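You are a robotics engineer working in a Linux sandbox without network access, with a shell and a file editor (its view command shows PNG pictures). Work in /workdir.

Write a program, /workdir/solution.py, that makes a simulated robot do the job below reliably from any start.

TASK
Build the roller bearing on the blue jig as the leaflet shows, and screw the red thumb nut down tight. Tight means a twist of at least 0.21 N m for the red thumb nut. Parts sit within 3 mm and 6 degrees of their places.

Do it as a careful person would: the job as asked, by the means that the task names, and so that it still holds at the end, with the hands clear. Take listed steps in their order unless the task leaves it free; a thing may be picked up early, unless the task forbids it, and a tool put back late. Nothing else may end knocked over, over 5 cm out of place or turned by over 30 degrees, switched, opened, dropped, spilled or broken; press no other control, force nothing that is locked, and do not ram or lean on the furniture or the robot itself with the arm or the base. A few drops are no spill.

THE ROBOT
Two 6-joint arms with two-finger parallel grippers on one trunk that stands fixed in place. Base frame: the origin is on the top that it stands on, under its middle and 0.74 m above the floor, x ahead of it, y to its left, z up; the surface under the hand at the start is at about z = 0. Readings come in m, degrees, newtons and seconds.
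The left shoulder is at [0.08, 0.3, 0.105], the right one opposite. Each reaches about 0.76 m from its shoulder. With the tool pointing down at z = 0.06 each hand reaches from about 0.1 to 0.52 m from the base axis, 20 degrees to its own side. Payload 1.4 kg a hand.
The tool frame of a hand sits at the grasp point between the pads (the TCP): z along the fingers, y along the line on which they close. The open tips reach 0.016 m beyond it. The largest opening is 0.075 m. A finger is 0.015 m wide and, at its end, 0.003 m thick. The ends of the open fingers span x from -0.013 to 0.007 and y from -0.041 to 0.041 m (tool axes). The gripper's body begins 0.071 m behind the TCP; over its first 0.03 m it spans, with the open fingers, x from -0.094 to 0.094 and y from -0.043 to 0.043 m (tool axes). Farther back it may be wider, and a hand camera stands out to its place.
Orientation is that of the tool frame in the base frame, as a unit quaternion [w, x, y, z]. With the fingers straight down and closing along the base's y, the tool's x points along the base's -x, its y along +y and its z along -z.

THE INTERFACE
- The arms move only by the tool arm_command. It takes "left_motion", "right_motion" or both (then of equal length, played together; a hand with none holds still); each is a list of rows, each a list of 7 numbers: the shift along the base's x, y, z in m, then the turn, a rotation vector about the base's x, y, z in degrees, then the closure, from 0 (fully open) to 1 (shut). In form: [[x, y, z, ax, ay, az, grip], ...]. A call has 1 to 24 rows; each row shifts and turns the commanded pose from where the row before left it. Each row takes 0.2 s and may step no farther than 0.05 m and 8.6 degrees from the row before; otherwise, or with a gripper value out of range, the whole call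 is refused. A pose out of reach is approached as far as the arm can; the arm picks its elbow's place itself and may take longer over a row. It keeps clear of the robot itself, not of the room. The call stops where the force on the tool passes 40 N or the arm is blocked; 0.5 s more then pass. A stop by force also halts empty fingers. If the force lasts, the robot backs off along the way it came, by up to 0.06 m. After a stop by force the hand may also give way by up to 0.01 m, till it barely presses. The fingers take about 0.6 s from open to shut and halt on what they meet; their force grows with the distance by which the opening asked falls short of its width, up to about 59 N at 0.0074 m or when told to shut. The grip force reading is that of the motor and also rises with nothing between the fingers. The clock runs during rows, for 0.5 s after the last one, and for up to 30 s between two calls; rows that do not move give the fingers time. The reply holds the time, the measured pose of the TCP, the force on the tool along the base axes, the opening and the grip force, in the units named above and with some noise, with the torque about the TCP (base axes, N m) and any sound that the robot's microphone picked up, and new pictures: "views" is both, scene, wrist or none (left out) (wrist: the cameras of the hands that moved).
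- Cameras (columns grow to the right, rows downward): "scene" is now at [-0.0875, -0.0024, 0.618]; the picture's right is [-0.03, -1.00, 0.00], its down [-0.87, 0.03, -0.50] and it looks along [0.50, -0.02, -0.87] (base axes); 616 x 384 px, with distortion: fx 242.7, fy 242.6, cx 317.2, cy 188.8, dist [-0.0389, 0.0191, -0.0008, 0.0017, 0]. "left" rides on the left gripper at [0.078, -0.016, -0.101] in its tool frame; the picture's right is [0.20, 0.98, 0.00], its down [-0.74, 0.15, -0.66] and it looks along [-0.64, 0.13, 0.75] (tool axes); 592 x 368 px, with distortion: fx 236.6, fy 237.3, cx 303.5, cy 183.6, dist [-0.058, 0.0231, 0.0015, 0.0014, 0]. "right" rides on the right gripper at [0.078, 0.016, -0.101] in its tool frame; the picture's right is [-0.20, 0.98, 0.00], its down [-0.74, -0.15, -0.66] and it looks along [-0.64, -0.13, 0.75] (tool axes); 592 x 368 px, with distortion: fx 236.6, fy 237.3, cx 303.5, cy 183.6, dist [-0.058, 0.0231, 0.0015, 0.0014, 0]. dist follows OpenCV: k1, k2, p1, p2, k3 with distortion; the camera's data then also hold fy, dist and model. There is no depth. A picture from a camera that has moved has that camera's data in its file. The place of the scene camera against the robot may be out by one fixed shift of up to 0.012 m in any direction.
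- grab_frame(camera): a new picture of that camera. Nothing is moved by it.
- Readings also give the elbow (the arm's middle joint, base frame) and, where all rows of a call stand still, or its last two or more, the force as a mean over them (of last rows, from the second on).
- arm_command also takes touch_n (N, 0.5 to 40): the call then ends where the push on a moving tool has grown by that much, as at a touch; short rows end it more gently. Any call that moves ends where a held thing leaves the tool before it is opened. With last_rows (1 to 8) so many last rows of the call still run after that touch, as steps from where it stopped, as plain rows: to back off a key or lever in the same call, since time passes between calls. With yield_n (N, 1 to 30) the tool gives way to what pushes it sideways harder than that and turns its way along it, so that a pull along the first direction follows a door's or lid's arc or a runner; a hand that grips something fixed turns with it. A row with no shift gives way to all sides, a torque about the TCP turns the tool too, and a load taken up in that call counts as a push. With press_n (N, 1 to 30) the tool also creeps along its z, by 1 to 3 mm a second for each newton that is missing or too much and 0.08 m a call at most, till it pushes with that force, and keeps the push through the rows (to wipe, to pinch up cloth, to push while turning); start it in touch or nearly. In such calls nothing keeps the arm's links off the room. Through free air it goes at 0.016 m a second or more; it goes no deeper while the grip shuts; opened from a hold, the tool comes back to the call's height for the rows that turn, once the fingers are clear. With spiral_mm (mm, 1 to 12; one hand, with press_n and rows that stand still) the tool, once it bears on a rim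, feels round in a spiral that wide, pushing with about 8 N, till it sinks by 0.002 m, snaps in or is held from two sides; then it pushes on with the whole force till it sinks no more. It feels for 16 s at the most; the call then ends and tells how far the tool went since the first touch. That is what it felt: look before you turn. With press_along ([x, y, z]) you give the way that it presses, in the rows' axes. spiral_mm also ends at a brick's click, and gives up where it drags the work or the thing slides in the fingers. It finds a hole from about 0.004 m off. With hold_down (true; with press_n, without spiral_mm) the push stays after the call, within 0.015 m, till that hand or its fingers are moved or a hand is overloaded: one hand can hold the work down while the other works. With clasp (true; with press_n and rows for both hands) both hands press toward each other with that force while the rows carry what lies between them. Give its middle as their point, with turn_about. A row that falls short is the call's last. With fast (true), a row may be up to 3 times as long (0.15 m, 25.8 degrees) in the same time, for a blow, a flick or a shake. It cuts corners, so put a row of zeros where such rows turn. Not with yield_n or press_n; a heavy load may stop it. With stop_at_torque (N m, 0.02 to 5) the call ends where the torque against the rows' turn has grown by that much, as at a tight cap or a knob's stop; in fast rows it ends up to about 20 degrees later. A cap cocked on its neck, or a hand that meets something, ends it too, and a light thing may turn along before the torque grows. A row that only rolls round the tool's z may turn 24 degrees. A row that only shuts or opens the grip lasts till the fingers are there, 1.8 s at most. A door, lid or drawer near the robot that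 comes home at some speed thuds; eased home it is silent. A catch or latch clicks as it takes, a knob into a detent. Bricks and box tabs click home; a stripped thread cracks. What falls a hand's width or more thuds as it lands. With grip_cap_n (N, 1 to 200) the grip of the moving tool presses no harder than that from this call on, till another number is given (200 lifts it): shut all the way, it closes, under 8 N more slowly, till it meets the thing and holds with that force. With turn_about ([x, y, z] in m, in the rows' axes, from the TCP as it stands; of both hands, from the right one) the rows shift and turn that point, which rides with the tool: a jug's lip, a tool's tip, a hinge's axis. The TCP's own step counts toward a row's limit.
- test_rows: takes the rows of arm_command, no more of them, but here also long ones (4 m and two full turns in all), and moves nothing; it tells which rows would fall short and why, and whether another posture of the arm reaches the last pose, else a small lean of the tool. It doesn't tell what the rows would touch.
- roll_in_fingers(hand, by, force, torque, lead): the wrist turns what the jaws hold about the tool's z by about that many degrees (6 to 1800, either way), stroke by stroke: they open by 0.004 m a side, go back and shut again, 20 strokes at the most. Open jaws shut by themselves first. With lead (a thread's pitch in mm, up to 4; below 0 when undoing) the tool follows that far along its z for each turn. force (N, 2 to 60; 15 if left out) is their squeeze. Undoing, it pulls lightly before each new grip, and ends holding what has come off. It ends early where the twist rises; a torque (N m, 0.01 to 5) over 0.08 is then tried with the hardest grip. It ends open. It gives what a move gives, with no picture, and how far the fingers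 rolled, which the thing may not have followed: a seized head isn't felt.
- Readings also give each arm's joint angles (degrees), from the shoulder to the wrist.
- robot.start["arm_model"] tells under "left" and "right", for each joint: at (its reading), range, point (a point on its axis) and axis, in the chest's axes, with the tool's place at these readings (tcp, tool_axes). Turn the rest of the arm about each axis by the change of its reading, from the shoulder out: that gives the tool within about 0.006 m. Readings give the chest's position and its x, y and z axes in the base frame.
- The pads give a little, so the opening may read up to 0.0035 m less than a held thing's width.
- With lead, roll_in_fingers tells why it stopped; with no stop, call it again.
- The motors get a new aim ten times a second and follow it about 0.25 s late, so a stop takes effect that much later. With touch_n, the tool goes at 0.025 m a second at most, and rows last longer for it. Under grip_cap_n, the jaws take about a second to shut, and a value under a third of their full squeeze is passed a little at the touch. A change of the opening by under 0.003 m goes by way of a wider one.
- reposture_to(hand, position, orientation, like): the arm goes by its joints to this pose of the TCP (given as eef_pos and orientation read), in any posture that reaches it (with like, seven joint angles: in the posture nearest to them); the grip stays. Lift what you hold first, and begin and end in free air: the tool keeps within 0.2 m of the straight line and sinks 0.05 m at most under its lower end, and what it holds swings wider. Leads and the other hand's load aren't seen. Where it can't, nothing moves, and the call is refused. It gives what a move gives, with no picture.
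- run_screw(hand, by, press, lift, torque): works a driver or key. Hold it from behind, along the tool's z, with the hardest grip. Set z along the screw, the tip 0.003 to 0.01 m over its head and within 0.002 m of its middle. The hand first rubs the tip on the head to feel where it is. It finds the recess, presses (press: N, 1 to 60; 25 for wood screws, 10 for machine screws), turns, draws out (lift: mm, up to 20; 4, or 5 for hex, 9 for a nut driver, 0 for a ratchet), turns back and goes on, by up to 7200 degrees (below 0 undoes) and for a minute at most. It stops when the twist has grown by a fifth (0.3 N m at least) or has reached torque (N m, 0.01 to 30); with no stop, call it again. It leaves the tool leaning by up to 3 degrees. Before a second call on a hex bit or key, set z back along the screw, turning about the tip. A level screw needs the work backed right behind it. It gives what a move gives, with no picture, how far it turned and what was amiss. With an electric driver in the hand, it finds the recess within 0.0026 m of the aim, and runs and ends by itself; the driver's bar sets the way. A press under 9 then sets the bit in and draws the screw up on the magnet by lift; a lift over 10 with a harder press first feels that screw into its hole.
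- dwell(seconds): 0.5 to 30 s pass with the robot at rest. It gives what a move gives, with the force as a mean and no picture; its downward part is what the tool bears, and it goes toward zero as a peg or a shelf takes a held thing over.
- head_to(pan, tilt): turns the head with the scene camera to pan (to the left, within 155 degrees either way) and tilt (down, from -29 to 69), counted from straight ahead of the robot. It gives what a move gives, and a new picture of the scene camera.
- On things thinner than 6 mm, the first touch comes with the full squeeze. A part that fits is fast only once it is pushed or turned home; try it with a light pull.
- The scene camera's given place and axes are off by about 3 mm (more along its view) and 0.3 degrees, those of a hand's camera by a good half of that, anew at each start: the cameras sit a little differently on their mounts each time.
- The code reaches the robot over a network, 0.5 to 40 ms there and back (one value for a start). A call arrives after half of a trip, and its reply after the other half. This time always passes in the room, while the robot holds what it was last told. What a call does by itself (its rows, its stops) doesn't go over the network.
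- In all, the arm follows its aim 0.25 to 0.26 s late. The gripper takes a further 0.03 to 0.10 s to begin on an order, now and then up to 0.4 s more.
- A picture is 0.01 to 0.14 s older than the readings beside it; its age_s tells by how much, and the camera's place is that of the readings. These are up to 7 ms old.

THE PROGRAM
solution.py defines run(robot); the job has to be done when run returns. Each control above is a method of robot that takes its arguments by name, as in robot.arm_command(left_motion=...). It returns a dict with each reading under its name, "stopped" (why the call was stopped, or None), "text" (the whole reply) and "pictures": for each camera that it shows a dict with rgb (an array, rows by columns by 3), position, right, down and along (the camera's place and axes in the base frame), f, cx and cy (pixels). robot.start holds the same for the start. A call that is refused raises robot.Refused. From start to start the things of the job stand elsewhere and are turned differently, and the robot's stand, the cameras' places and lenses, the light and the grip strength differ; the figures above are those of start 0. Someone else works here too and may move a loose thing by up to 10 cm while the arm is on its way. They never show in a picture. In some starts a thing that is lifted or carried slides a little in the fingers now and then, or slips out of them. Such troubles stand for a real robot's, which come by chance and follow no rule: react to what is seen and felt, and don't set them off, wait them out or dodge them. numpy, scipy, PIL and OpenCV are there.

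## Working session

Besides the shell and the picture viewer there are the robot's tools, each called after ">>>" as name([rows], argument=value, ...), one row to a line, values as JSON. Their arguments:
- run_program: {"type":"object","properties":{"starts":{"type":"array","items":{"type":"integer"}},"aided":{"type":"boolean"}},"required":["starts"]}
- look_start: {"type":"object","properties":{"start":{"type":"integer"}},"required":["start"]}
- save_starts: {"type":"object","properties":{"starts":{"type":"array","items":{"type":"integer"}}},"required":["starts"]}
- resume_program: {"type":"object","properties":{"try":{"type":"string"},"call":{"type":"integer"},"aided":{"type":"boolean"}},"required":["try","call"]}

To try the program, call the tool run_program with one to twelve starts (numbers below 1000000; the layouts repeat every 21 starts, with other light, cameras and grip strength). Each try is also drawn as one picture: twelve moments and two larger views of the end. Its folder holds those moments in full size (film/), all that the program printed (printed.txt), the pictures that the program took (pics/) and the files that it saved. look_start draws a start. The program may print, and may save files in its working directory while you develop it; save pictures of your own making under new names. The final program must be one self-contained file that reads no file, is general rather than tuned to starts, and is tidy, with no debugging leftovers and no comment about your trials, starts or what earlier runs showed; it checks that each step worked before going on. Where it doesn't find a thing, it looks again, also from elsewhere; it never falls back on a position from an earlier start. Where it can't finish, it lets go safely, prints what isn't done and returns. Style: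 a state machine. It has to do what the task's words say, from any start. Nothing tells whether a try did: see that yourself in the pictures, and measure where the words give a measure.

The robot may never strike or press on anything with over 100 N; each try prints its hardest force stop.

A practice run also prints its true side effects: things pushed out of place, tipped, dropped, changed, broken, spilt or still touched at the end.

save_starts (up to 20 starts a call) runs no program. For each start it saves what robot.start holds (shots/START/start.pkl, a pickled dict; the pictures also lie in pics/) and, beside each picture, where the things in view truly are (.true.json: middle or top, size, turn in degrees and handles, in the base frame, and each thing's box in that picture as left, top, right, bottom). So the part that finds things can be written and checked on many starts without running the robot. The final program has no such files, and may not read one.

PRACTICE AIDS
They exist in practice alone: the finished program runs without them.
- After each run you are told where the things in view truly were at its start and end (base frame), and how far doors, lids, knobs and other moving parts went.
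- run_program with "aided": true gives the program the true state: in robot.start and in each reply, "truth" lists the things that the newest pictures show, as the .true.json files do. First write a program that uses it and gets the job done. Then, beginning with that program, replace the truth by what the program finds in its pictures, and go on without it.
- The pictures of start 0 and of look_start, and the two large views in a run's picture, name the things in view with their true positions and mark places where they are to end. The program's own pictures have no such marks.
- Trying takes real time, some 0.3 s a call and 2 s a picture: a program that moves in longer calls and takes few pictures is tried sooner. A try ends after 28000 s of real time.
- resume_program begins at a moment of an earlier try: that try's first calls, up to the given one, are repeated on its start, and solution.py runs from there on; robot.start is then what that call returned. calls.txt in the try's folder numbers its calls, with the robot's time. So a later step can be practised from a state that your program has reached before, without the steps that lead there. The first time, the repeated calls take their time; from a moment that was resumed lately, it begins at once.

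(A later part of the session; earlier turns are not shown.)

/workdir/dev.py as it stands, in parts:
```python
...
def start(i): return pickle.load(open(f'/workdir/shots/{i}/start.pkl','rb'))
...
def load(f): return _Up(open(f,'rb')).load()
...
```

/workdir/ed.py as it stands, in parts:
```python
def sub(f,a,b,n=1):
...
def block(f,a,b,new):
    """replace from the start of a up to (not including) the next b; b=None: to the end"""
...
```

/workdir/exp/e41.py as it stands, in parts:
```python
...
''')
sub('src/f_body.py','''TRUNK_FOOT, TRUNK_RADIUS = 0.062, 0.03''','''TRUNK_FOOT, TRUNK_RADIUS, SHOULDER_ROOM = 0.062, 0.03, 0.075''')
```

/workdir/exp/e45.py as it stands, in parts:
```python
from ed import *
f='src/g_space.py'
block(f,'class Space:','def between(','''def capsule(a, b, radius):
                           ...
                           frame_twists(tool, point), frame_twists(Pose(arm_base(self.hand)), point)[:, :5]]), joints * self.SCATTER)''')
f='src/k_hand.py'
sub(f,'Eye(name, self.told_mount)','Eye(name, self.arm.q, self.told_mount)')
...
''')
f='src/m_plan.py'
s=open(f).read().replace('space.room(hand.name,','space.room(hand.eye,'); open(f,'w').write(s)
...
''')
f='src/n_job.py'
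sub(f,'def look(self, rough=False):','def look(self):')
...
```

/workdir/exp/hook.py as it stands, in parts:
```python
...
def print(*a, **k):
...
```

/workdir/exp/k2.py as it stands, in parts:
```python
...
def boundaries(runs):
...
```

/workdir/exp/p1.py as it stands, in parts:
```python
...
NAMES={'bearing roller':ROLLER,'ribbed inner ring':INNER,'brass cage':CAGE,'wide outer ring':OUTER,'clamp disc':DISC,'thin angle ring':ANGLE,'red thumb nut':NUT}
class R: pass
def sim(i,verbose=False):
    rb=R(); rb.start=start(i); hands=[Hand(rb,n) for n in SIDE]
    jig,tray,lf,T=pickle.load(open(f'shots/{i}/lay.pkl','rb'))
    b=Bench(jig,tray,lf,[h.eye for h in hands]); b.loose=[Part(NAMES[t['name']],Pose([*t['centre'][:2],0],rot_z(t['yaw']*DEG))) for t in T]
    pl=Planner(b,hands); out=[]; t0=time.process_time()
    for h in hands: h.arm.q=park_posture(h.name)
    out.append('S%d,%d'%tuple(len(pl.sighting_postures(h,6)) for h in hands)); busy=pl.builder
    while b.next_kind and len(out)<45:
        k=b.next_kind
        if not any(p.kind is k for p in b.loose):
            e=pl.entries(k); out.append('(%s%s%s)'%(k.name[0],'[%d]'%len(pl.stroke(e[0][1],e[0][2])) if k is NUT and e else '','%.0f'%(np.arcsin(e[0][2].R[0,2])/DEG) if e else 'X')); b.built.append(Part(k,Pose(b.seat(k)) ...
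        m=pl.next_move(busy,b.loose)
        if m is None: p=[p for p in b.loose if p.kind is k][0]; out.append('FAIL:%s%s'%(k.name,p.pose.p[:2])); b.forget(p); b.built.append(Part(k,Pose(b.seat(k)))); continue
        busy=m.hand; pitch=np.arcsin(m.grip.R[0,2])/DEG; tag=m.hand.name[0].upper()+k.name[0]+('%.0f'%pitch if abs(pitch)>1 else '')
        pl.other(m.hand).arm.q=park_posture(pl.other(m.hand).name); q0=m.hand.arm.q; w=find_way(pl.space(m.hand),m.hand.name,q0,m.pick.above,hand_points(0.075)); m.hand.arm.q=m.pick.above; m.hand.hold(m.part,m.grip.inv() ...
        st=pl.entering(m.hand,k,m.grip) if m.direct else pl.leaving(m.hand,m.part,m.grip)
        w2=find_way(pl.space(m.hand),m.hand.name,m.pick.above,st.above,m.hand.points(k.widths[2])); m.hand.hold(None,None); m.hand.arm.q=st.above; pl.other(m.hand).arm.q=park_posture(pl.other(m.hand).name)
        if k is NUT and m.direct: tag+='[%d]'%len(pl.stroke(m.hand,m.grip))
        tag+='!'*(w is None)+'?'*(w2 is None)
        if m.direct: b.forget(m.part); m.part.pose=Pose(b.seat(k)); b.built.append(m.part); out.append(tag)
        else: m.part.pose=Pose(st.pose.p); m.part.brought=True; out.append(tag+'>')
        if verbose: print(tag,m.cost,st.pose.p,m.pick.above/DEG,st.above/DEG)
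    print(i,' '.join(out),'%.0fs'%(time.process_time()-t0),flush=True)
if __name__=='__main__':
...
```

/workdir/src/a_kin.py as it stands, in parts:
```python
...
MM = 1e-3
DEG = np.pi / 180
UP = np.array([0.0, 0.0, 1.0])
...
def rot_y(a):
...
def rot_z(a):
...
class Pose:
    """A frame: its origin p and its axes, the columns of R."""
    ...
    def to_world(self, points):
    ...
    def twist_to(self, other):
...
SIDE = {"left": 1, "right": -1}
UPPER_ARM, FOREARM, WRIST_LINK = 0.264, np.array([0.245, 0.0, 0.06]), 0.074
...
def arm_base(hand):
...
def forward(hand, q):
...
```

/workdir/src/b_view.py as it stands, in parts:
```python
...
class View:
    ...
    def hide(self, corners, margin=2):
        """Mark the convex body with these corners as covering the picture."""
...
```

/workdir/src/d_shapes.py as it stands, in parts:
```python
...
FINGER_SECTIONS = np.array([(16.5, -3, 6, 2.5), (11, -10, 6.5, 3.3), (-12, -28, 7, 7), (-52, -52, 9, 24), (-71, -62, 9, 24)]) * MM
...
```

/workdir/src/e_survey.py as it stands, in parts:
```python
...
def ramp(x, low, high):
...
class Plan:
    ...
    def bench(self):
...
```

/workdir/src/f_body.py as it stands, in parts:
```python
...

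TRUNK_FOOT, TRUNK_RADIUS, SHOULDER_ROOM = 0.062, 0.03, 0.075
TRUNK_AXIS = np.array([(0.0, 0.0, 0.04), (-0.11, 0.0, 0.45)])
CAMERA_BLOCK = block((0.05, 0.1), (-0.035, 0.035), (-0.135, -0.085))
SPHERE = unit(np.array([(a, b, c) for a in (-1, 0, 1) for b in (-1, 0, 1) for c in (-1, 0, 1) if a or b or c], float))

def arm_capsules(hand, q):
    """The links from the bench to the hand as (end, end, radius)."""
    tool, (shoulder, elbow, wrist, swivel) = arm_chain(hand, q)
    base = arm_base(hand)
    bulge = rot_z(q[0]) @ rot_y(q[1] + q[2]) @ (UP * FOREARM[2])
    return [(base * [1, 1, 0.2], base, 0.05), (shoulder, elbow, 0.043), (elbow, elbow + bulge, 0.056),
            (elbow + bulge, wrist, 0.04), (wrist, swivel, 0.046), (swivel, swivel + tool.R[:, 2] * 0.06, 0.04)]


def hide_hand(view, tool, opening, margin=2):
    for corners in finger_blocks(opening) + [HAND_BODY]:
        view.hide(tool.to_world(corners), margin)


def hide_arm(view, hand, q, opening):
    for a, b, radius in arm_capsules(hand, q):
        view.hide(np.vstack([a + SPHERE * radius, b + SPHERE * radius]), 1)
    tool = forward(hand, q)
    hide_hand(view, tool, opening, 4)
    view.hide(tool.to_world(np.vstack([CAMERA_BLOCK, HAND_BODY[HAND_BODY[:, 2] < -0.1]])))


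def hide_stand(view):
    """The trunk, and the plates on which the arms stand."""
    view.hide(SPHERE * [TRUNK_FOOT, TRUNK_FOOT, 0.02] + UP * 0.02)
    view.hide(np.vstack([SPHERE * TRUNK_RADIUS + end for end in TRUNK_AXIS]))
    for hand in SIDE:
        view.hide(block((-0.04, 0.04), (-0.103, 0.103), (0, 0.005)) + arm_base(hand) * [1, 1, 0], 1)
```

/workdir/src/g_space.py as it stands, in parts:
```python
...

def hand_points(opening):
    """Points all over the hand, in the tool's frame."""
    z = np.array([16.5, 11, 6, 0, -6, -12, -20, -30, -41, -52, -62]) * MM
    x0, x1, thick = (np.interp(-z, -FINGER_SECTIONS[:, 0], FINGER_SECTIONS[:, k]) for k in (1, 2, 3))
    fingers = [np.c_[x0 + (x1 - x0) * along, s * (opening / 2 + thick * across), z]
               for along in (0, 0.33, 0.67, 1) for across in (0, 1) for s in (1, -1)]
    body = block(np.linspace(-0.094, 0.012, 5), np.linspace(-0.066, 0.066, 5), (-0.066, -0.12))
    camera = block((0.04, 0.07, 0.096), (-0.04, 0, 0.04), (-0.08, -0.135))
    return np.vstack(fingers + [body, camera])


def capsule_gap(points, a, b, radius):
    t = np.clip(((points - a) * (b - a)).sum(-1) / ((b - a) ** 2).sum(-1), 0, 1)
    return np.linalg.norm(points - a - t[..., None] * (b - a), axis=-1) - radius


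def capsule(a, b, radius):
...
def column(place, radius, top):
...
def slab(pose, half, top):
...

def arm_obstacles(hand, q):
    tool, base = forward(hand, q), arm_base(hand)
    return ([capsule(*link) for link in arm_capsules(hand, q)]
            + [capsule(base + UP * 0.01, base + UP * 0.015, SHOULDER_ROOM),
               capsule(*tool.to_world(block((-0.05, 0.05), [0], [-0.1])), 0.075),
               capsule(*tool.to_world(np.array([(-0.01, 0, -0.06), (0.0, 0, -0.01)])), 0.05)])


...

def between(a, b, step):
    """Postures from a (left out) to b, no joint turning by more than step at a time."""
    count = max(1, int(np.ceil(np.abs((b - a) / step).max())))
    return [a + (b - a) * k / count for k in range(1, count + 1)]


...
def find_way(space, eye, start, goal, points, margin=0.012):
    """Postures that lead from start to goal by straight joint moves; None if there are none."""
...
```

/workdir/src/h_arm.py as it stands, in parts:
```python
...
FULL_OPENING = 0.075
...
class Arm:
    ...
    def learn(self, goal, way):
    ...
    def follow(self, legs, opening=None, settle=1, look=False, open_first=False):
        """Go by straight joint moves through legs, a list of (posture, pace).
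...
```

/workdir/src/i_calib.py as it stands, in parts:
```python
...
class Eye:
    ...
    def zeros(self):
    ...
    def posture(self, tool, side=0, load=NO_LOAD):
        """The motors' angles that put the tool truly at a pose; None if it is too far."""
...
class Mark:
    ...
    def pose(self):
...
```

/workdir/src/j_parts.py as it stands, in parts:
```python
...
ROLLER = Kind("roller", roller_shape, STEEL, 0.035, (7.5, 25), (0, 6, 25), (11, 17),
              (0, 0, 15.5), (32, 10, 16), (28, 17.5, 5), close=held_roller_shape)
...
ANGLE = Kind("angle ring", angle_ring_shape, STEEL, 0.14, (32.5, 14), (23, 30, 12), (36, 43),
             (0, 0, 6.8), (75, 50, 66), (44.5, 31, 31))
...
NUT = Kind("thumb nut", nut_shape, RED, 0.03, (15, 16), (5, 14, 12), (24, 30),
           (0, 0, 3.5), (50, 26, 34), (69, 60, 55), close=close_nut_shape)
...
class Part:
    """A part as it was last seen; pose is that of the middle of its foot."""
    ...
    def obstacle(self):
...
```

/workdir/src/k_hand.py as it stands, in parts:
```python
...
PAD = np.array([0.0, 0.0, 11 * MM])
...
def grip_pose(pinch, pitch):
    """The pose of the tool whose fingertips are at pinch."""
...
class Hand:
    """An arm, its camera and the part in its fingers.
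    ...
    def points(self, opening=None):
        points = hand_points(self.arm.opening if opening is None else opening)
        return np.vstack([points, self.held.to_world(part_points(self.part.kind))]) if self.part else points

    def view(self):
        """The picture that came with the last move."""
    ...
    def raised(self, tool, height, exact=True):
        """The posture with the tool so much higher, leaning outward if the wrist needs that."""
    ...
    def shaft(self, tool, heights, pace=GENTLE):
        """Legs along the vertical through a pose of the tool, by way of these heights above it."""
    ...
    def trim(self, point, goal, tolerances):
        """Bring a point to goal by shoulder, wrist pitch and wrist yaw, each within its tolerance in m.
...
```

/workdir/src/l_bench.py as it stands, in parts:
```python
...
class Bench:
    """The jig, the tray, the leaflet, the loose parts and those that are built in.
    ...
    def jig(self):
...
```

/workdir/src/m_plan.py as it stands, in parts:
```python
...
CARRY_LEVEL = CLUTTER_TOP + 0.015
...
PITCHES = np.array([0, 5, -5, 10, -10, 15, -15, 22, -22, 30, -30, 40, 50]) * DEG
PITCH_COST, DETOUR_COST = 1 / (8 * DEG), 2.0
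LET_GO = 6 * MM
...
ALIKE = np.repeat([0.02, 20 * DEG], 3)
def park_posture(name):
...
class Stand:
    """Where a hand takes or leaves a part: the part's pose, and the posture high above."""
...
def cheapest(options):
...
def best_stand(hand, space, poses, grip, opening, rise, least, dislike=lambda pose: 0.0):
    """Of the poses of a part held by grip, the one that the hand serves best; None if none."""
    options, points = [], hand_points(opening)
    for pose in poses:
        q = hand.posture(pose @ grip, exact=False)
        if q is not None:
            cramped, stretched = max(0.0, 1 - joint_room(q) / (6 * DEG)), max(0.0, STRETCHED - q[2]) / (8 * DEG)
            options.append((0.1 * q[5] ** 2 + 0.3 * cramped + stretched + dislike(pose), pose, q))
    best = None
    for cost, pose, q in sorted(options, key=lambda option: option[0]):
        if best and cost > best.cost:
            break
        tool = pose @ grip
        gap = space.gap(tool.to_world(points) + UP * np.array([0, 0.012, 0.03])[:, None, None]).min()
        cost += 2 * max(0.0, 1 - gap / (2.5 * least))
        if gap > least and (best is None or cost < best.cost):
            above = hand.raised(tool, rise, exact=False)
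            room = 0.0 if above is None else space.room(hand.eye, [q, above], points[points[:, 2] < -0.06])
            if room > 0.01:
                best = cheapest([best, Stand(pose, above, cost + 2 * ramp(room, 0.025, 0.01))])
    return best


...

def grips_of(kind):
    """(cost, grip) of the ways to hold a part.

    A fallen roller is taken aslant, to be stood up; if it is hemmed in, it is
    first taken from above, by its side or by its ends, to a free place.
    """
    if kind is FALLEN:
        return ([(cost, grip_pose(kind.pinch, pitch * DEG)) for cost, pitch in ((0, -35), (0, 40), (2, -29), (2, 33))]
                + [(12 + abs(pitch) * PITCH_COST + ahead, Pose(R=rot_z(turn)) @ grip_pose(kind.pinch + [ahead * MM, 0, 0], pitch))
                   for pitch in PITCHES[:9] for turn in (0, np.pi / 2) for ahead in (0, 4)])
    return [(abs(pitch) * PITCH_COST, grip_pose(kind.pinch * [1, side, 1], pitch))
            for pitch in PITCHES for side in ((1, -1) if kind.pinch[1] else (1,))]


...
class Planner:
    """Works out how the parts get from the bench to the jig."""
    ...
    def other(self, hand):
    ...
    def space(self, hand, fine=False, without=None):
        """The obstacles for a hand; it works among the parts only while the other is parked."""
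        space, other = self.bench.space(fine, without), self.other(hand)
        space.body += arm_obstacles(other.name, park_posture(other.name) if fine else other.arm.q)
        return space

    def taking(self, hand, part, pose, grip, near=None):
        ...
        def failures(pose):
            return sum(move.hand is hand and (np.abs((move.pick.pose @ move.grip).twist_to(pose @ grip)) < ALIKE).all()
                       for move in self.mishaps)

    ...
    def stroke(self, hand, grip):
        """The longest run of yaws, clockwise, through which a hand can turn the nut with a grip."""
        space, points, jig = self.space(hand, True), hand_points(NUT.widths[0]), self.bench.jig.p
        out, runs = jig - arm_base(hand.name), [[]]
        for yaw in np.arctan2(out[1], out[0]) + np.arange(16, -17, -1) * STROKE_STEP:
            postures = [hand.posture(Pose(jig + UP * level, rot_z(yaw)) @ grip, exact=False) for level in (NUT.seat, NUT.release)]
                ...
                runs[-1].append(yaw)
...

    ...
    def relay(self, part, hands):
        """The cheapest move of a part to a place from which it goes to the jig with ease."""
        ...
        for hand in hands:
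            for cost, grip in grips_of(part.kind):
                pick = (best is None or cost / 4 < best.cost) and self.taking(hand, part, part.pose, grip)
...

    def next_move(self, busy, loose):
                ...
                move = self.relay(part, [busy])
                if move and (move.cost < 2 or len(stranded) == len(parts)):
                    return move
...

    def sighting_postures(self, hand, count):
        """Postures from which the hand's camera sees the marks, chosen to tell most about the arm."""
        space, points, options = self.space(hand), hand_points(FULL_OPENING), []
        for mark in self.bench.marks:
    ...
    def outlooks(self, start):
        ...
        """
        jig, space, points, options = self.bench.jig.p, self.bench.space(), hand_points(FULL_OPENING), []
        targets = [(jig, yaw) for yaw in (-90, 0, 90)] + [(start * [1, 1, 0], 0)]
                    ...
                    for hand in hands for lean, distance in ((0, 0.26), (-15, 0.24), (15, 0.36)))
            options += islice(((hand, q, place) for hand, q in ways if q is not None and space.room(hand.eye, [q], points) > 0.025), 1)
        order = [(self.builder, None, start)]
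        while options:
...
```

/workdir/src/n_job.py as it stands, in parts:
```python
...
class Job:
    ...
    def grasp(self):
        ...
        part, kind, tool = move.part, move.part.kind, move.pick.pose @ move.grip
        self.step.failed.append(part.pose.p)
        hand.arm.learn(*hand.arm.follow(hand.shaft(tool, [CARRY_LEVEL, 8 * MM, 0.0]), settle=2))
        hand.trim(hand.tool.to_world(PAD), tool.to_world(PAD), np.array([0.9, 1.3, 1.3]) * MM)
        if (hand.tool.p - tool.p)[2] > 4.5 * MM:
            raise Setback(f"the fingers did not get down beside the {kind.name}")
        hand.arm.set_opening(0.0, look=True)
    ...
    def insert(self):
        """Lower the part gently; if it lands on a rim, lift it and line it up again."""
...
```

View /workdir/v/a.png

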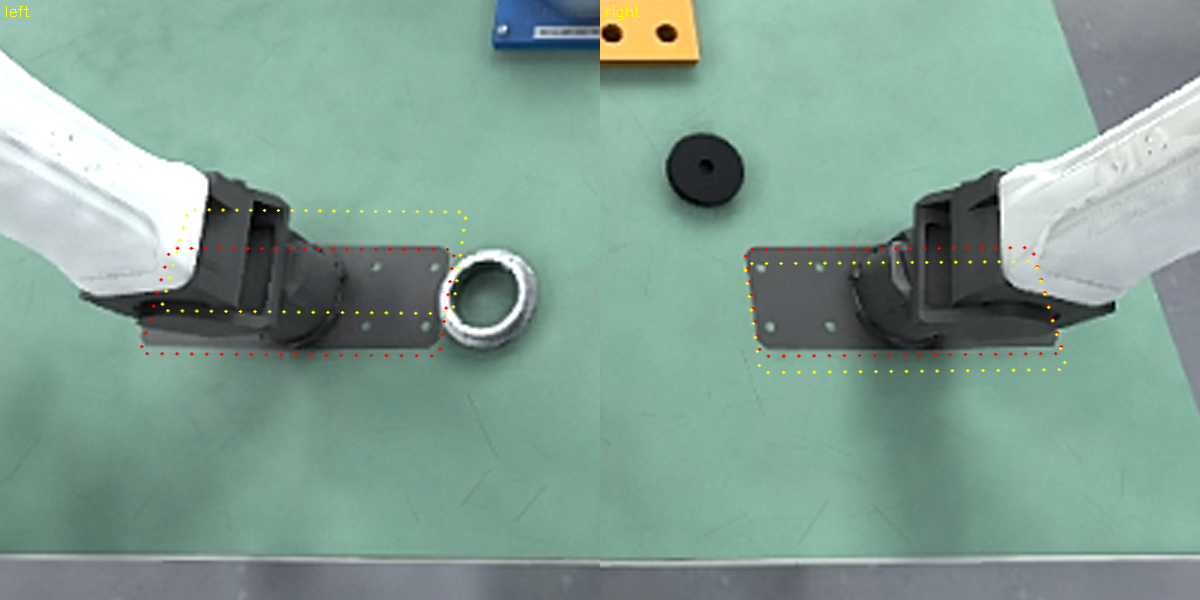

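```bash
cd /workdir && cat > exp/e46.py <<'E'
from ed import *
block('src/f_body.py','TRUNK_FOOT, TRUNK_RADIUS','SPHERE =','''TRUNK_FOOT, TRUNK_RADIUS = 0.056, 0.03
TRUNK_AXIS = np.array([(0.005, 0.0, 0.08), (-0.13, 0.0, 0.45)])
MOUNT_HALF, MOUNT_TOP = np.array([0.034, 0.102]), 0.06   # the block that each arm stands on
CAMERA_BLOCK = block((0.05, 0.1), (-0.035, 0.035), (-0.135, -0.085))
''')
block('src/f_body.py','    base = arm_base(hand)\n    bulge','\n\ndef hide_hand','''    along = (elbow - shoulder) / UPPER_ARM
    bulge = rot_z(q[0]) @ rot_y(q[1] + q[2]) @ (UP * FOREARM[2])
    return [(shoulder - along * 0.012, shoulder + along * 0.044, 0.041), (shoulder, elbow, 0.033), (elbow, elbow + bulge, 0.056),
            (elbow + bulge, wrist, 0.04), (wrist, swivel, 0.046), (swivel, swivel + tool.R[:, 2] * 0.06, 0.04)]
''')
sub('src/f_body.py','view.hide(np.vstack([a + SPHERE * radius, b + SPHERE * radius]), 1)','view.hide(np.vstack([end + SPHERE * max(radius, 0.043) for end in (a, b)]), 1)')
block('src/f_body.py','    view.hide(SPHERE * [TRUNK_FOOT','XXXX','') if 0 else None
sub('src/f_body.py','''    view.hide(np.vstack([SPHERE * TRUNK_RADIUS + end for end in TRUNK_AXIS]))
    for hand in SIDE:
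        view.hide(block((-0.04, 0.04), (-0.103, 0.103), (0, 0.005)) + arm_base(hand) * [1, 1, 0], 1)''','''    view.hide(np.vstack([SPHERE * TRUNK_RADIUS + end for end in TRUNK_AXIS]))
    for hand in SIDE:
        foot = arm_base(hand) * [1, 1, 0]
        view.hide(block((-0.04, 0.04), (-0.103, 0.103), (0, 0.005)) + foot, 1)
        view.hide(np.vstack([SPHERE * [0.05, 0.05, 0.02] + foot + UP * level for level in (0.02, 0.1)]), 1)''')
sub('src/f_body.py','SPHERE * [TRUNK_FOOT, TRUNK_FOOT, 0.02]','SPHERE * [0.062, 0.062, 0.02]')
block('src/g_space.py','def hand_points','\n\ndef capsule_gap','''def hand_points(hand, opening):
    """Points all over the hand, in the tool's frame."""
    z = np.array([16.5, 11, 6, 0, -6, -12, -20, -30, -41, -52, -60]) * MM
    x0, x1, thick = (np.interp(-z, -FINGER_SECTIONS[:, 0], FINGER_SECTIONS[:, k]) for k in (1, 2, 3))
    fingers = [np.c_[x0 + (x1 - x0) * along, s * (opening / 2 + thick * across), z]
               for along in (0, 0.33, 0.67, 1) for across in (0, 1) for s in (1, -1)]
    body = block(np.linspace(-0.097, 0.0, 5), np.linspace(-0.049, 0.049, 5), (-0.061, -0.1))
    camera = np.array([0.085, -0.02 * SIDE[hand], -0.113])
    return np.vstack(fingers + [body, camera + SPHERE * 0.017, np.linspace(camera, (-0.02, 0, -0.135), 5)])
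''')
block('src/g_space.py','def arm_obstacles','\n\ndef between','''STAND = ([capsule(*TRUNK_AXIS, TRUNK_RADIUS), column(np.zeros(3), TRUNK_FOOT, 0.046)]
         + [slab(Pose(arm_base(hand)), MOUNT_HALF, MOUNT_TOP) for hand in SIDE])


def arm_obstacles(hand, foot, q):
    tool = forward(hand, q)
    links = arm_capsules(hand, q) + [(*tool.to_world(block((-0.05, 0.05), [0], [-0.1])), 0.07),
                                     (*tool.to_world(np.array([(-0.01, 0, -0.06), (0.0, 0, -0.01)])), 0.045)]
    return [capsule(foot.to_world(a), foot.to_world(b), radius + 4 * MM) for a, b, radius in links]


def least_gap(obstacles, points):
    return np.min([obstacle(points) for obstacle in obstacles], axis=0)


def arm_gap(obstacles, hand, foot, postures, points, exposed):
    """The least gap of an arm from the obstacles and of these points on its tool from its own upper arm.

    Of the points, only the exposed ones count against the obstacles.
    """
    cloud = np.array([forward(hand, q).to_world(points) for q in postures])
    links = [arm_capsules(hand, q) for q in postures]
    a, b, radius = (np.array([[link[k] for link in arm] for arm in links]) for k in range(3))
    beads = a[:, 2:, None] + (b - a)[:, 2:, None] * np.linspace(0, 1, 4)[:, None]
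    own = [capsule_gap(cloud, a[:, k, None], b[:, k, None], radius[0, k]).min() for k in (0, 1)]
    return min(least_gap(obstacles, foot.to_world(cloud[:, exposed])).min(),
               (least_gap(obstacles, foot.to_world(beads)) - radius[:, 2:, None]).min(), *own)


class Space:
    """What an arm must not touch: things as they truly stand, and the robot's body as the robot itself reckons it.

    Each obstacle gives the points' distances from it.
    """

    def __init__(self, floor, things):
        self.things, self.body = [lambda p: p[..., 2] - floor] + things + STAND, list(STAND)

    def add_arm(self, eye, q):
        self.things += arm_obstacles(eye.hand, eye.foot, q + eye.zeros)
        self.body += arm_obstacles(eye.hand, Pose(), q)

    def gap(self, points):
        return least_gap(self.things, points)

    def room(self, eye, postures, points, among_parts=False):
        """The least gap of an arm in these postures; among the parts, the fingers may come close to things."""
        return min(arm_gap(self.things, eye.hand, eye.foot, postures + eye.zeros, points, points[:, 2] < (-0.06 if among_parts else 1)),
                   arm_gap(self.body, eye.hand, Pose(), postures, points, slice(None)))
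''')
sub('src/k_hand.py','hand_points(self.arm.opening if','hand_points(self.name, self.arm.opening if')
sub('src/m_plan.py','options, points = [], hand_points(opening)','options, points = [], hand_points(hand.name, opening)')
sub('src/m_plan.py','space.room(hand.eye, [q, above], points[points[:, 2] < -0.06])','space.room(hand.eye, [q, (q + above) / 2, above], points, among_parts=True)')
sub('src/m_plan.py','space.body += arm_obstacles(other.name, park_posture(other.name) if fine else other.arm.q)','space.add_arm(other.eye, park_posture(other.name) if fine else other.arm.q)')
sub('src/m_plan.py','hand_points(NUT.widths[0])','hand_points(hand.name, NUT.widths[0])')
sub('src/m_plan.py','self.space(hand), hand_points(FULL_OPENING), []','self.space(hand), hand_points(hand.name, FULL_OPENING), []')
sub('src/m_plan.py','jig, space, points, options = self.bench.jig.p, self.bench.space(), hand_points(FULL_OPENING), []','jig, space, options = self.bench.jig.p, self.bench.space(), []')
sub('src/m_plan.py','''islice(((hand, q, place) for hand, q in ways if q is not None and space.room(hand.eye, [q], points) > 0.025), 1)''','''islice(((hand, q, place) for hand, q in ways
                               if q is not None and space.room(hand.eye, [q], hand_points(hand.name, FULL_OPENING)) > 0.025), 1)''')
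E
cat ed.py; python3 -c "exec(open('exp/e46.py').read())"; grep -n "TRUNK_FOOT\|hand_points" src/*.py | cut -c1-150
cat > exp/k8.py <<'E'
import sys; sys.path.insert(0,'/workdir'); sys.path.insert(0,'/workdir/exp')
from k2 import *
import collections
B,F=boundaries(['036_start3']); d=collections.defaultdict(list)
for a,q in B:
    W=forward('left',q).to_world(hand_points('left',a['op'])); c=arm_capsules('left',q)
    obs=dict(zip(['trunk','foot','blockL','blockR','sh','arm','osh','oarm'],STAND+[capsule(*c[0]),capsule(*c[1])]+arm_obstacles('right',Pose(),a['other'])[:2]))
    g={k:o(W).min() for k,o in obs.items()}; k=min(g,key=g.get); d[k].append(g[k]*1e3)
for k in d: print(k,len(d[k]),np.percentile(d[k],[0,10,50,90,97,100]).round(1))
E
python3 exp/k8.py
```

```text
def sub(f,a,b,n=1):
    f='/workdir/'+f; s=open(f).read(); assert a in s,(f,a); open(f,'w').write(s.replace(a,b) if n==0 else s.replace(a,b,n))
def block(f,a,b,new):
    """replace from the start of a up to (not including) the next b; b=None: to the end"""
    f='/workdir/'+f; s=open(f).read(); i=s.index(a); j=len(s) if b is None else s.index(b,i+len(a)); open(f,'w').write(s[:i]+new+s[j:])
src/f_body.py:7:TRUNK_FOOT, TRUNK_RADIUS = 0.056, 0.03
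src/g_space.py:10:def hand_points(hand, opening):
src/g_space.py:45:STAND = ([capsule(*TRUNK_AXIS, TRUNK_RADIUS), column(np.zeros(3), TRUNK_FOOT, 0.046)]
src/k_hand.py:60:        points = hand_points(self.name, self.arm.opening if opening is None else opening)
src/l_bench.py:62:        if (on_robot or np.linalg.norm(place) < TRUNK_FOOT or flat_distance(place, self.jig.p) < CAGE.radius + 4 * MM
src/m_plan.py:50:    options, points = [], hand_points(hand.name, opening)
src/m_plan.py:139:        space, points, jig = self.space(hand, True), hand_points(hand.name, NUT.widths[0]), self.bench.jig.p
src/m_plan.py:248:        space, points, options = self.space(hand), hand_points(hand.name, FULL_OPENING), []
src/m_plan.py:275:                               if q is not None and space.room(hand.eye, [q], hand_points(hand.name, FULL_OPENING)) > 0.025), 1)
sh 99 [-8.9 -0.1  4.8  7.   8.8 10. ]
arm 7 [0.6 1.8 3.8 5.  5.7 6. ]
blockL 57 [-4.3 -2.   2.5  6.9  9.7 10. ]
osh 16 [-5.8 -2.2  1.3  6.5 13.7 19.3]
blockR 69 [-2.   1.7  6.2 10.9 13.2 19.2]
oarm 3 [3.3 3.5 4.4 5.7 5.9 6. ]
trunk 36 [-16.1 -10.1  -3.8   2.7   8.5  12.2]
foot 12 [-6.3 -3.1 -1.4  0.5  2.6  3.6]
```

```bash
cd /workdir && sed -i 's/TRUNK_FOOT, TRUNK_RADIUS = 0.056, 0.03/TRUNK_FOOT, TRUNK_RADIUS = 0.054, 0.026/' src/f_body.py && sed -i 's/view.hide(np.vstack(\[SPHERE \* TRUNK_RADIUS + end for end in TRUNK_AXIS\]))/view.hide(np.vstack([SPHERE * 0.03 + end for end in TRUNK_AXIS]))/' src/f_body.py && python3 - <<'E'
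s=open('/workdir/exp/p1.py').read()
s=s.replace("    jig,tray,lf,T=","    rng=np.random.default_rng(i+SEED)\n    for h in hands: h.eye.first_zeros=rng.normal(size=6)*np.array([.4,.3,.3,3.5,2,2])*DEG*(SEED>0)\n    jig,tray,lf,T=")
s=s.replace("m.hand.name,q0,m.pick.above,hand_points(0.075))","m.hand.eye,q0,m.pick.above,hand_points(m.hand.name,k.widths[0]))").replace("m.hand.name,m.pick.above,st.above","m.hand.eye,m.pick.above,st.above")
s=s.replace("class R: pass","class R: pass\nimport os; SEED=int(os.environ.get('SEED',0))")
s=s.replace("print(i,' '.join(out)","print(i,[(h.eye.zeros[3:5]/DEG).round().tolist() for h in hands],' '.join(out)")
open('/workdir/exp/p1.py','w').write(s)
E
(OMP_NUM_THREADS=1 timeout 560 python3 exp/p1.py 3 7 11 12 0 1 2 4 5 6 > v/p1a.txt 2>&1 & OMP_NUM_THREADS=1 timeout 560 python3 exp/p1.py 9 10 13 14 15 16 17 18 19 20 8 > v/p1b.txt 2>&1; wait); cat v/p1a.txt v/p1b.txt
```

```text
3 [[0.0, 0.0], [0.0, 0.0]] S6,6 Li Lc Lr Lr Lr Lr Lr Lr Lr-5 Rr Rr> Rr> Rr> Lr Lr Lr Rr-30> Rr Lo (a0) Lc (t[31]0) 51s
7 [[0.0, 0.0], [0.0, 0.0]] S6,6 Li Lc Lr Lr Lr Lr Lr Lr Rr> Rr> Rr30> Rr> Rr> Rr> Lr Lr Lr Lr Lr Lr Lo La-10> La (c0) (t[31]0) 49s
11 [[0.0, 0.0], [0.0, 0.0]] S6,6 Li Lc Lr Lr Lr Lr Lr Lr Lr Lr Rr> Rr> Rr> Rr-15> Lr Lr Lr Lr Lo La (c0) (t[31]0) 39s
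12 [[0.0, 0.0], [0.0, 0.0]] S6,6 Li Lc Lr Lr Lr Lr Lr Lr-5 Rr-10> Rr> Rr> Rr> Rr> Lr Lr Lr Lr Lr Rr-22> Rr Lo La (c0) (t[31]0) 66s
0 [[0.0, 0.0], [0.0, 0.0]] S6,6 Li Lc Lr Lr Lr Lr Lr Lr Lr Rr Rr15 Rr Rr Rr-22> Rr Lo (a0) Lc (t[31]0) 45s
1 [[0.0, 0.0], [0.0, 0.0]] S6,6 Li Lc Lr Lr Lr Lr Lr Lr Lr-5 Lr-10 Rr22> Rr> Rr> Rr> Lr Lr Lr Lr Lo La (c0) (t[31]0) 33s
2 [[0.0, 0.0], [0.0, 0.0]] S2,6 Ri Rc Rr Rr Rr Rr Rr Rr Rr Rr Rr Rr Rr Rr22> Rr Ro Ra (c0) (t[31]0) 35s
4 [[0.0, 0.0], [0.0, 0.0]] S6,6 Li Lc-5 Lr Lr Lr Lr Lr Lr Lr Lr Lr Lr Rr> Rr> Lr Lr Lo30> Lo La (c0) (t[31]0) 36s
5 [[0.0, 0.0], [0.0, 0.0]] S6,6 Li Lc Lr Lr Lr Lr Lr Lr Lr Lr Lr Lr-5 Rr-10 Rr> Lr Lo La (c0) (t[31]0) 30s
6 [[0.0, 0.0], [0.0, 0.0]] S6,6 Li Lc Lr Lr Lr Lr Lr Lr Lr Lr Rr-5> Rr> Rr> Rr> Lr Lr Lr Lr Lo La (c0) (t[31]0) 33s
9 [[0.0, 0.0], [0.0, 0.0]] S6,6 Li Lc Lr Lr Lr Lr Lr Lr Lr Lr Lr-5 Lr-5 Rr30> Rr> Lr Lr Lo La (c0) (t[31]0) 30s
10 [[0.0, 0.0], [0.0, 0.0]] S6,6 (i0) Lc Lr Lr Lr Lr Lr Lr Lr Lr Lr Lr-10 Rr30> Rr> Lr Lr Lo La Lc (t[31]0) 33s
13 [[0.0, 0.0], [0.0, 0.0]] S6,6 Li Lc Lr Lr Lr Lr Lr Lr Lr Lr Lr Lr Rr> Rr> Lr Lr Lo La (c0) (t[31]0) 29s
14 [[0.0, 0.0], [0.0, 0.0]] S6,6 Li30> Li Lc Lr Lr Lr Lr Lr Lr Lr Lr Lr Lr Lr Lr-5 Lo50> Lo La (c0) (t[31]0) 30s
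15 [[0.0, 0.0], [0.0, 0.0]] S6,6 Li Lc Lr Lr Lr Lr Lr Lr Lr Lr Lr Lr Rr-10 Rr> Lr Lo La (c0) (t[31]0) 30s
16 [[0.0, 0.0], [0.0, 0.0]] S6,6 Li Lc Lr Lr Lr Lr Lr Lr Lr-5 Rr Rr10 Rr Rr Rr30> Lr Lo La (c0) (t[31]0) 38s
17 [[0.0, 0.0], [0.0, 0.0]] S6,6 Li Lc-5 Lr Lr Lr Lr Lr Lr Lr Lr Lr-5 Rr> Rr> Rr> Lr Lr Lr Lo La (c0) (t[31]0) 35s
18 [[0.0, 0.0], [0.0, 0.0]] S6,6 Li Lc Lr Lr Lr Lr Lr Lr Lr Lr-5 Rr> Rr> Rr> Rr> Lr Lr Lr Lr Lo La (c0) (t[31]0) 35s
19 [[0.0, 0.0], [0.0, 0.0]] S6,6 Li Lc Lr Lr Lr Lr Lr Lr Lr Lr Lr Rr> Rr15> Rr> Lr Lr Lr Lo (a0) Rc> Lc (t[31]0) 44s
20 [[0.0, 0.0], [0.0, 0.0]] S6,6 Li Lc Lr Lr Lr Lr Lr Lr Lr-5 Rr Rr10 Rr Rr Rr Lo La (c0) (t[31]0) 36s
8 [[0.0, 0.0], [0.0, 0.0]] S6,6 Li50> Ri Rc Rr22 Rr Rr-10 Rr Rr22 Rr Rr Rr Rr30 Rr Lr22> Lr> Rr Rr FAIL:outer ring[ 0.802 -0.09 ] FAIL:angle ring[0.748 0.12 ] (c0) (t[21]15) 34s
```

```bash
cd /workdir && (for s in 100 200; do SEED=$s OMP_NUM_THREADS=1 timeout 280 python3 exp/p1.py 3 7 11 12; done > v/p1a.txt 2>&1 & for s in 300 400; do SEED=$s OMP_NUM_THREADS=1 timeout 280 python3 exp/p1.py 3 7 11 12; done > v/p1b.txt 2>&1; wait); cat v/p1a.txt v/p1b.txt | sed 's/Lr Lr Lr Lr/4Lr/g'
```

```text
3 [[-4.0, 2.0], [3.0, -3.0]] S6,6 Li Lc 4Lr Lr Lr Rr Rr Rr50> Rr> Rr> 4Lr50> Lr Lo (a0) Lc (t[31]0) 59s
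7 [[6.0, -3.0], [-2.0, 3.0]] S6,6 Li Lc 4Lr Lr Lr Rr> Rr> Rr30> Rr> Rr> Rr> 4Lr Lr Lr Lo La (c0) (t[31]0) 42s
11 [[-2.0, 0.0], [-3.0, 2.0]] S6,6 Li Lc 4Lr 4Lr Rr> Rr> Rr> Rr-5> 4Lr Lo La (c0) (t[30]0) 38s
12 [[1.0, -2.0], [8.0, 1.0]] S6,6 Li Lc 4Lr Lr Lr Lr-10 Rr Rr-15> Rr> Rr> 4Lr-22> Lr Lo La (c0) (t[31]0) 61s
3 [[6.0, -2.0], [-0.0, -1.0]] S6,6 Li Lc 4Lr Lr Lr Rr Rr Rr40> Rr> Rr> Lr Lr Lr FAIL:roller[ 0.086 -0.18 ] Lo (a0) Lc (t[31]0) 60s
7 [[-3.0, -2.0], [9.0, 3.0]] S6,6 Li Lc 4Lr Lr Lr Rr> Rr> Rr22> Rr-10> Rr> Rr> 4Lr Lr Lr Lo La-15> La (c0) (t[31]0) 48s
11 [[1.0, 1.0], [-0.0, 1.0]] S6,6 Li Lc 4Lr 4Lr Rr> Rr> Rr> Rr-15> 4Lr Lo La (c0) (t[31]0) 41s
12 [[1.0, 2.0], [5.0, -2.0]] S6,6 Li Lc 4Lr Lr Lr-5 Lr-15> Lr Rr Rr-5> Rr> Rr> Lr Lr Lr Rr-22> Rr Lo La (c0) (t[31]0) 69s
3 [[1.0, -1.0], [1.0, -2.0]] S6,6 Li Lc 4Lr Lr Lr Lr-10 Rr Rr> Rr> Rr> Lr Lr Lr FAIL:roller[ 0.086 -0.18 ] Lo (a0) Lc (t[30]0) 53s
7 [[-1.0, -2.0], [2.0, -3.0]] S6,6 Li Lc 4Lr Lr Lr Rr> Rr> Rr30> Rr> Rr> Rr> 4Lr Lr Lr Lo La-10> La (c0) (t[31]0) 43s
11 [[3.0, -0.0], [3.0, -1.0]] S6,6 Li Lc 4Lr 4Lr Rr> Rr> Rr> Rr-22> 4Lr Lo La (c0) (t[31]0) 40s
12 [[0.0, -1.0], [-6.0, -1.0]] S6,6 Li Lc 4Lr Lr Lr-5 Rr-10 Rr Rr-15> Rr> Rr22> Lr Lr Lr FAIL:roller[ 0.052 -0.172] Lo La (c0) (t[31]0) 58s
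3 [[1.0, 2.0], [-1.0, 3.0]] S6,6 Li Lc 4Lr Lr Lr Rr-5 Rr Rr40> Rr> Rr> Lr Lr Lr Rr-22> Rr Lo (a0) Lc (t[31]0) 58s
7 [[-3.0, 2.0], [1.0, -3.0]] S6,6 Li Lc 4Lr Lr Lr Rr> Rr> Rr30> Rr> Rr> Rr> 4Lr Lr Lr Lo FAIL:angle ring[0.058 0.17 ] (c0) (t[31]0) 46s
11 [[0.0, 1.0], [-4.0, -1.0]] S6,6 Li Lc 4Lr 4Lr Rr> Rr> Rr> Rr-15> 4Lr Lo La (c0) (t[31]0) 41s
12 [[-6.0, -1.0], [1.0, 5.0]] S6,6 Li Lc 4Lr Lr Lr Rr-10> Rr> Rr> Rr-15> Rr> Rr15> 4Lr Lr Lr Lo La (c0) (t[31]0) 55s
```

```bash
cd /workdir && cat > exp/k9.py <<'E'
import sys; sys.path.insert(0,'/workdir'); sys.path.insert(0,'/workdir/exp')
from p1 import *
def setup(i,seed):
    rb=R(); rb.start=start(i); hands=[Hand(rb,n) for n in SIDE]; rng=np.random.default_rng(i+seed)
    for h in hands: h.eye.first_zeros=rng.normal(size=6)*np.array([.4,.3,.3,3.5,2,2])*DEG*(seed>0); h.arm.q=park_posture(h.name)
    jig,tray,lf,T=pickle.load(open(f'shots/{i}/lay.pkl','rb')); b=Bench(jig,tray,lf,[h.eye for h in hands]); return Planner(b,hands)
if __name__=='__main__':
  for i,seed,kind,xy in ((3,200,ROLLER,(0.086,-0.18)),(3,300,ROLLER,(0.086,-0.18)),(12,300,ROLLER,(0.052,-0.172)),(7,400,ANGLE,(0.058,0.17))):
    pl=setup(i,seed)
    for h in pl.hands:
        sp=pl.space(h,True); pts=hand_points(h.name,kind.widths[0]); res=[]
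        for pitch in range(-35,56,5):
            grip=grip_pose(kind.pinch,pitch*DEG)
            for yaw in range(0,360,5):
                tool=Pose([*xy,0],rot_z(yaw*DEG))@grip; q=h.posture(tool,False)
                if q is None: continue
                g=sp.gap(tool.to_world(pts)+UP*np.array([0,0.012,0.03])[:,None,None]).min()
                if g<0.001: continue
                r0=sp.room(h.eye,[q],pts,True); ab=h.raised(tool,CARRY_LEVEL,False); r1=-1 if ab is None else sp.room(h.eye,[ab,(q+ab)/2],pts,True)
                res.append((min(r0,r1),pitch,yaw,g*1e3,r0*1e3,r1*1e3,q[3]/DEG,q[5]/DEG))
        print(i,seed,h.name,h.eye.zeros[3:5]/DEG)
        for r in sorted(res)[::-1][:3]: print('    ',np.round(r[1:],1))
        for r in sorted(res,key=lambda r:-r[4])[:1]: print('   low',np.round(r[1:],1))
E
timeout 500 python3 exp/k9.py
```

```text
3 200 left [ 5.7212 -1.8805]
     [ 55.  265.   10.2 -10.    5.9 -20.4  -0.6]
     [ 55.  270.    3.3 -11.1   3.  -20.7  -4.4]
     [ 55.  260.    9.1 -11.3   5.7 -19.6   3.3]
   low [ 55.  265.   10.2 -10.    5.9 -20.4  -0.6]
3 200 right [-0.3491 -1.1029]
     [-35.   90.    9.9   4.5   4.7  74.1  -2.2]
     [-30.   90.   10.1   4.5   4.7  71.7  -2.7]
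     [-25.   90.   10.2   4.5   4.8  69.3  -3.3]
   low [-35.   90.    9.9   4.5   4.7  74.1  -2.2]
3 300 left [ 0.8253 -1.3543]
     [ 55.  260.    9.1   9.    8.4 -14.3   6.6]
     [ 45.  255.    7.    8.4   8.6   6.   12.7]
     [ 50.  255.    7.7   8.3   8.5  -3.1  11.8]
   low [ 50.  260.    8.9   9.    8.   -4.8   7.4]
3 300 right [ 1.406  -2.3289]
     [-25.   90.   10.2   5.2   7.1  68.   -7.1]
     [-25.   85.    8.9   4.8   6.7  68.1  -4.8]
     [-30.   90.   10.1   4.7   6.6  70.2  -6.6]
   low [-25.   90.   10.2   5.2   7.1  68.   -7.1]
12 300 left [ 0.3821 -1.0312]
     [ 35.  260.   12.4   8.4   8.7  20.5   8.2]
     [ 55.  250.   13.8   9.5   8.1 -12.9  14.8]
     [ 40.  255.   10.2   9.4   8.1  12.7  12.7]
   low [ 55.  250.   13.8   9.5   8.1 -12.9  14.8]
12 300 right [-6.4967 -1.1307]
     [-30.   95.    3.2  -3.1  -1.3  75.5  -7.5]
     [-35.   75.    1.8  -3.1  -1.2  78.4   0.9]
     [-20.   90.   10.2  -4.1  -2.9  70.4  -6. ]
   low [-30.   95.    3.2  -3.1  -1.3  75.5  -7.5]
7 400 left [-3.246   1.6583]
     [-15.  280.   11.3   3.9   5.6  63.9  -2.7]
     [-15.  285.   10.7   3.7   4.   63.8  -5.5]
     [-30.  285.    4.8   3.7   3.9  71.5  -4.1]
   low [-15.  280.   11.3   3.9   5.6  63.9  -2.7]
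7 400 right [ 0.9159 -2.7554]
     [30.  95.  11.  11.4 12.2 25.5 -6. ]
     [20.  85.   4.6 10.4 13.1 43.   3.8]
     [ 55.  110.    8.5   9.6   9.3 -15.8 -17.3]
   low [30.  95.  11.  11.4 12.2 25.5 -6. ]
```

```bash
cd /workdir && cat > exp/e47.py <<'E'
from ed import *
sub('src/f_body.py','np.array([0.034, 0.102]), 0.06 ','np.array([0.035, 0.101]), 0.058 ')
sub('src/m_plan.py','''            if room > 0.01:
                best = cheapest([best, Stand(pose, above, cost + 2 * ramp(room, 0.025, 0.01))])''','''            if room > 3 * MM:
                best = cheapest([best, Stand(pose, above, cost + np.interp(room / MM, (3, 11, 25), (10, 2, 0)))])''')
sub('src/m_plan.py','''def grips_of(kind):
    """(cost, grip) of the ways to hold a part.
''','''def grips_of(kind, edgewise=False):
    """(cost, grip) of the ways to hold a part; if edgewise, also by the edges of the pads.
''')
sub('src/m_plan.py','''    return [(abs(pitch) * PITCH_COST, grip_pose(kind.pinch * [1, side, 1], pitch))
            for pitch in PITCHES for side in ((1, -1) if kind.pinch[1] else (1,))]''','''    return [(abs(pitch) * PITCH_COST + abs(ahead), grip_pose(kind.pinch * [1, side, 1] + [ahead * MM, 0, 0], pitch))
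            for ahead in ((0, 4, -4) if edgewise else (0,)) for pitch in PITCHES for side in ((1, -1) if kind.pinch[1] else (1,))]''')
sub('src/m_plan.py','for cost, grip in grips_of(part.kind):','for cost, grip in grips_of(part.kind, edgewise=True):')
sub('src/m_plan.py','if move and (move.cost < 2 or len(stranded) == len(parts)):','if move and move.cost < (4 if len(stranded) == len(parts) else 2):')
sub('src/m_plan.py','''            return sum(move.hand is hand and (np.abs((move.pick.pose @ move.grip).twist_to(pose @ grip)) < ALIKE).all()
                       for move in self.mishaps)''','''            return MISHAP_COST * sum(move.hand is hand and (np.abs((move.pick.pose @ move.grip).twist_to(pose @ grip)) < ALIKE).all()
                                     for move in self.mishaps)''')
sub('src/m_plan.py','PITCH_COST, DETOUR_COST = 1 / (8 * DEG), 2.0','PITCH_COST, DETOUR_COST, MISHAP_COST = 1 / (8 * DEG), 2.0, 2.5')
sub('src/n_job.py','''        self.step.failed.append(part.pose.p)
        hand.arm.learn(*hand.arm.follow(hand.shaft(tool, [CARRY_LEVEL, 8 * MM, 0.0]), settle=2))
        hand.trim(hand.tool.to_world(PAD), tool.to_world(PAD), np.array([0.9, 1.3, 1.3]) * MM)
''','''        hand.arm.learn(*hand.arm.follow(hand.shaft(tool, [CARRY_LEVEL, 8 * MM, 0.0]), settle=2))
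        hand.trim(hand.tool.to_world(PAD), tool.to_world(PAD), np.array([0.9, 1.3, 1.3]) * MM)
        self.step.failed.append(part.pose.p)
''')
E
python3 -c "exec(open('exp/e47.py').read())"
cat > exp/k10.py <<'E'
import sys; sys.path.insert(0,'/workdir'); sys.path.insert(0,'/workdir/exp')
from k9 import *
for i,kind,xy in ((3,ROLLER,(0.086,-0.18)),(12,ROLLER,(0.052,-0.172)),(7,ANGLE,(0.058,0.17))):
  for seed in map(int,sys.argv[1:]):
    pl=setup(i,seed); p=Part(kind,Pose([*xy,0])); pl.bench.loose=[p]; t=time.process_time(); m=pl.relay(p,pl.hands); z=[(h.eye.zeros[3:5]/DEG).round().tolist() for h in pl.hands]
    if m is None: print(i,z,'FAIL'); continue
    h=m.hand; tool=m.pick.pose@m.grip; pts=hand_points(h.name,kind.widths[0]); sp=pl.space(h,True,p); q=h.posture(tool,False)
    w=find_way(pl.space(h),h.eye,park_posture(h.name),m.pick.above,pts)
    print(i,z,h.name,'pitch %.0f yaw %.0f cost %.1f'%(np.arcsin(m.grip.R[0,2])/DEG,m.pick.pose.yaw/DEG,m.cost),'ahead %.0f'%(m.grip.to_world(PAD)[0]*1e3),'room %.1f %.1f'%tuple(sp.room(h.eye,[x],pts,True)*1e3 for x in (q,m.pick.above)),'way',w and len(w),'%.0fs'%(time.process_time()-t),flush=True)
E
(OMP_NUM_THREADS=1 timeout 560 python3 exp/k10.py 100 200 500 600 700 > v/p1a.txt 2>&1 & OMP_NUM_THREADS=1 timeout 560 python3 exp/k10.py 300 400 800 900 1000 > v/p1b.txt 2>&1; wait); sort -n v/p1a.txt v/p1b.txt
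```

```text
3 [[-1.0, -0.0], [1.0, 1.0]] right pitch -22 yaw 75 cost 2.1 ahead 0 room 16.7 16.4 way 1 7s
3 [[-1.0, -0.0], [5.0, -0.0]] right pitch -15 yaw 60 cost 2.1 ahead 4 room 21.9 23.5 way 1 7s
3 [[-1.0, -0.0], [7.0, 3.0]] right pitch 0 yaw 60 cost 1.1 ahead 0 room 27.0 41.5 way 1 5s
3 [[-3.0, 1.0], [-4.0, -2.0]] left pitch 40 yaw -105 cost 2.7 ahead 0 room 16.4 18.0 way 1 7s
3 [[-4.0, 2.0], [3.0, -3.0]] left pitch 40 yaw -105 cost 1.7 ahead 0 room 23.6 25.3 way 1 5s
3 [[1.0, -0.0], [-3.0, -2.0]] right pitch -30 yaw 75 cost 5.0 ahead 4 room 10.2 18.5 way 1 7s
3 [[1.0, -1.0], [1.0, -2.0]] right pitch -30 yaw 90 cost 5.2 ahead 4 room 9.7 13.6 way 1 6s
3 [[1.0, -3.0], [4.0, 3.0]] right pitch -15 yaw 60 cost 1.6 ahead 4 room 25.7 27.3 way 1 6s
3 [[1.0, 2.0], [-1.0, 3.0]] right pitch -22 yaw 75 cost 2.7 ahead 0 room 11.9 15.2 way 1 7s
3 [[6.0, -2.0], [-0.0, -1.0]] right pitch -22 yaw 90 cost 6.8 ahead 4 room 7.9 15.3 way 1 6s
7 [[-1.0, -2.0], [2.0, -3.0]] left pitch -10 yaw -75 cost 2.2 ahead 0 room 12.0 18.3 way 1 8s
7 [[-2.0, -1.0], [2.0, -0.0]] left pitch -10 yaw -75 cost 3.2 ahead 4 room 12.2 12.2 way 1 7s
7 [[-3.0, -1.0], [-1.0, 2.0]] right pitch 40 yaw 105 cost 5.1 ahead 0 room 9.2 13.0 way 2 8s
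7 [[-3.0, -2.0], [9.0, 3.0]] left pitch -15 yaw -75 cost 2.4 ahead 0 room 11.3 12.6 way 1 6s
7 [[-3.0, 2.0], [1.0, -3.0]] right pitch 22 yaw 90 cost 4.6 ahead 0 room 9.3 20.4 way 2 8s
7 [[0.0, -1.0], [-1.0, -4.0]] right pitch 30 yaw 105 cost 2.9 ahead -4 room 19.6 26.7 way 2 8s
7 [[2.0, 1.0], [2.0, -0.0]] left pitch -10 yaw -75 cost 2.3 ahead 0 room 11.5 12.0 way 1 7s
7 [[3.0, 1.0], [-2.0, -1.0]] left pitch -10 yaw -75 cost 1.0 ahead 0 room 20.6 22.7 way 1 3s
7 [[6.0, -3.0], [-2.0, 3.0]] left pitch 5 yaw -75 cost 2.2 ahead 0 room 20.6 29.5 way 1 10s
7 [[8.0, -0.0], [4.0, 0.0]] left pitch -5 yaw -90 cost 2.9 ahead 0 room 13.0 13.0 way None 13s
12 [[-6.0, -1.0], [1.0, 5.0]] right pitch -10 yaw 75 cost 0.3 ahead 0 room 27.4 31.2 way 1 3s
12 [[-8.0, -5.0], [-3.0, 5.0]] left pitch 30 yaw -105 cost 1.7 ahead 0 room 19.8 28.9 way 1 6s
12 [[0.0, -1.0], [-6.0, -1.0]] left pitch 40 yaw -105 cost 5.2 ahead 0 room 9.7 16.8 way 1 9s
12 [[1.0, -0.0], [4.0, -2.0]] right pitch -10 yaw 75 cost 0.6 ahead 0 room 22.9 24.2 way 1 4s
12 [[1.0, -2.0], [8.0, 1.0]] right pitch -15 yaw 45 cost 0.7 ahead 0 room 24.5 36.3 way 1 6s
12 [[1.0, 2.0], [5.0, -2.0]] right pitch -5 yaw 75 cost 0.4 ahead 0 room 23.2 30.5 way 1 6s
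12 [[1.0, 3.0], [-1.0, 5.0]] right pitch -10 yaw 75 cost 0.5 ahead 0 room 23.9 24.7 way 1 5s
12 [[3.0, 1.0], [-1.0, 2.0]] right pitch -10 yaw 75 cost 1.6 ahead 0 room 15.9 16.1 way 1 8s
12 [[8.0, -3.0], [-2.0, -1.0]] right pitch -15 yaw 90 cost 7.0 ahead 4 room 7.5 17.4 way 1 8s
12 [[8.0, 1.0], [8.0, 2.0]] right pitch -15 yaw 45 cost 0.6 ahead 0 room 26.9 40.4 way 1 6s
```

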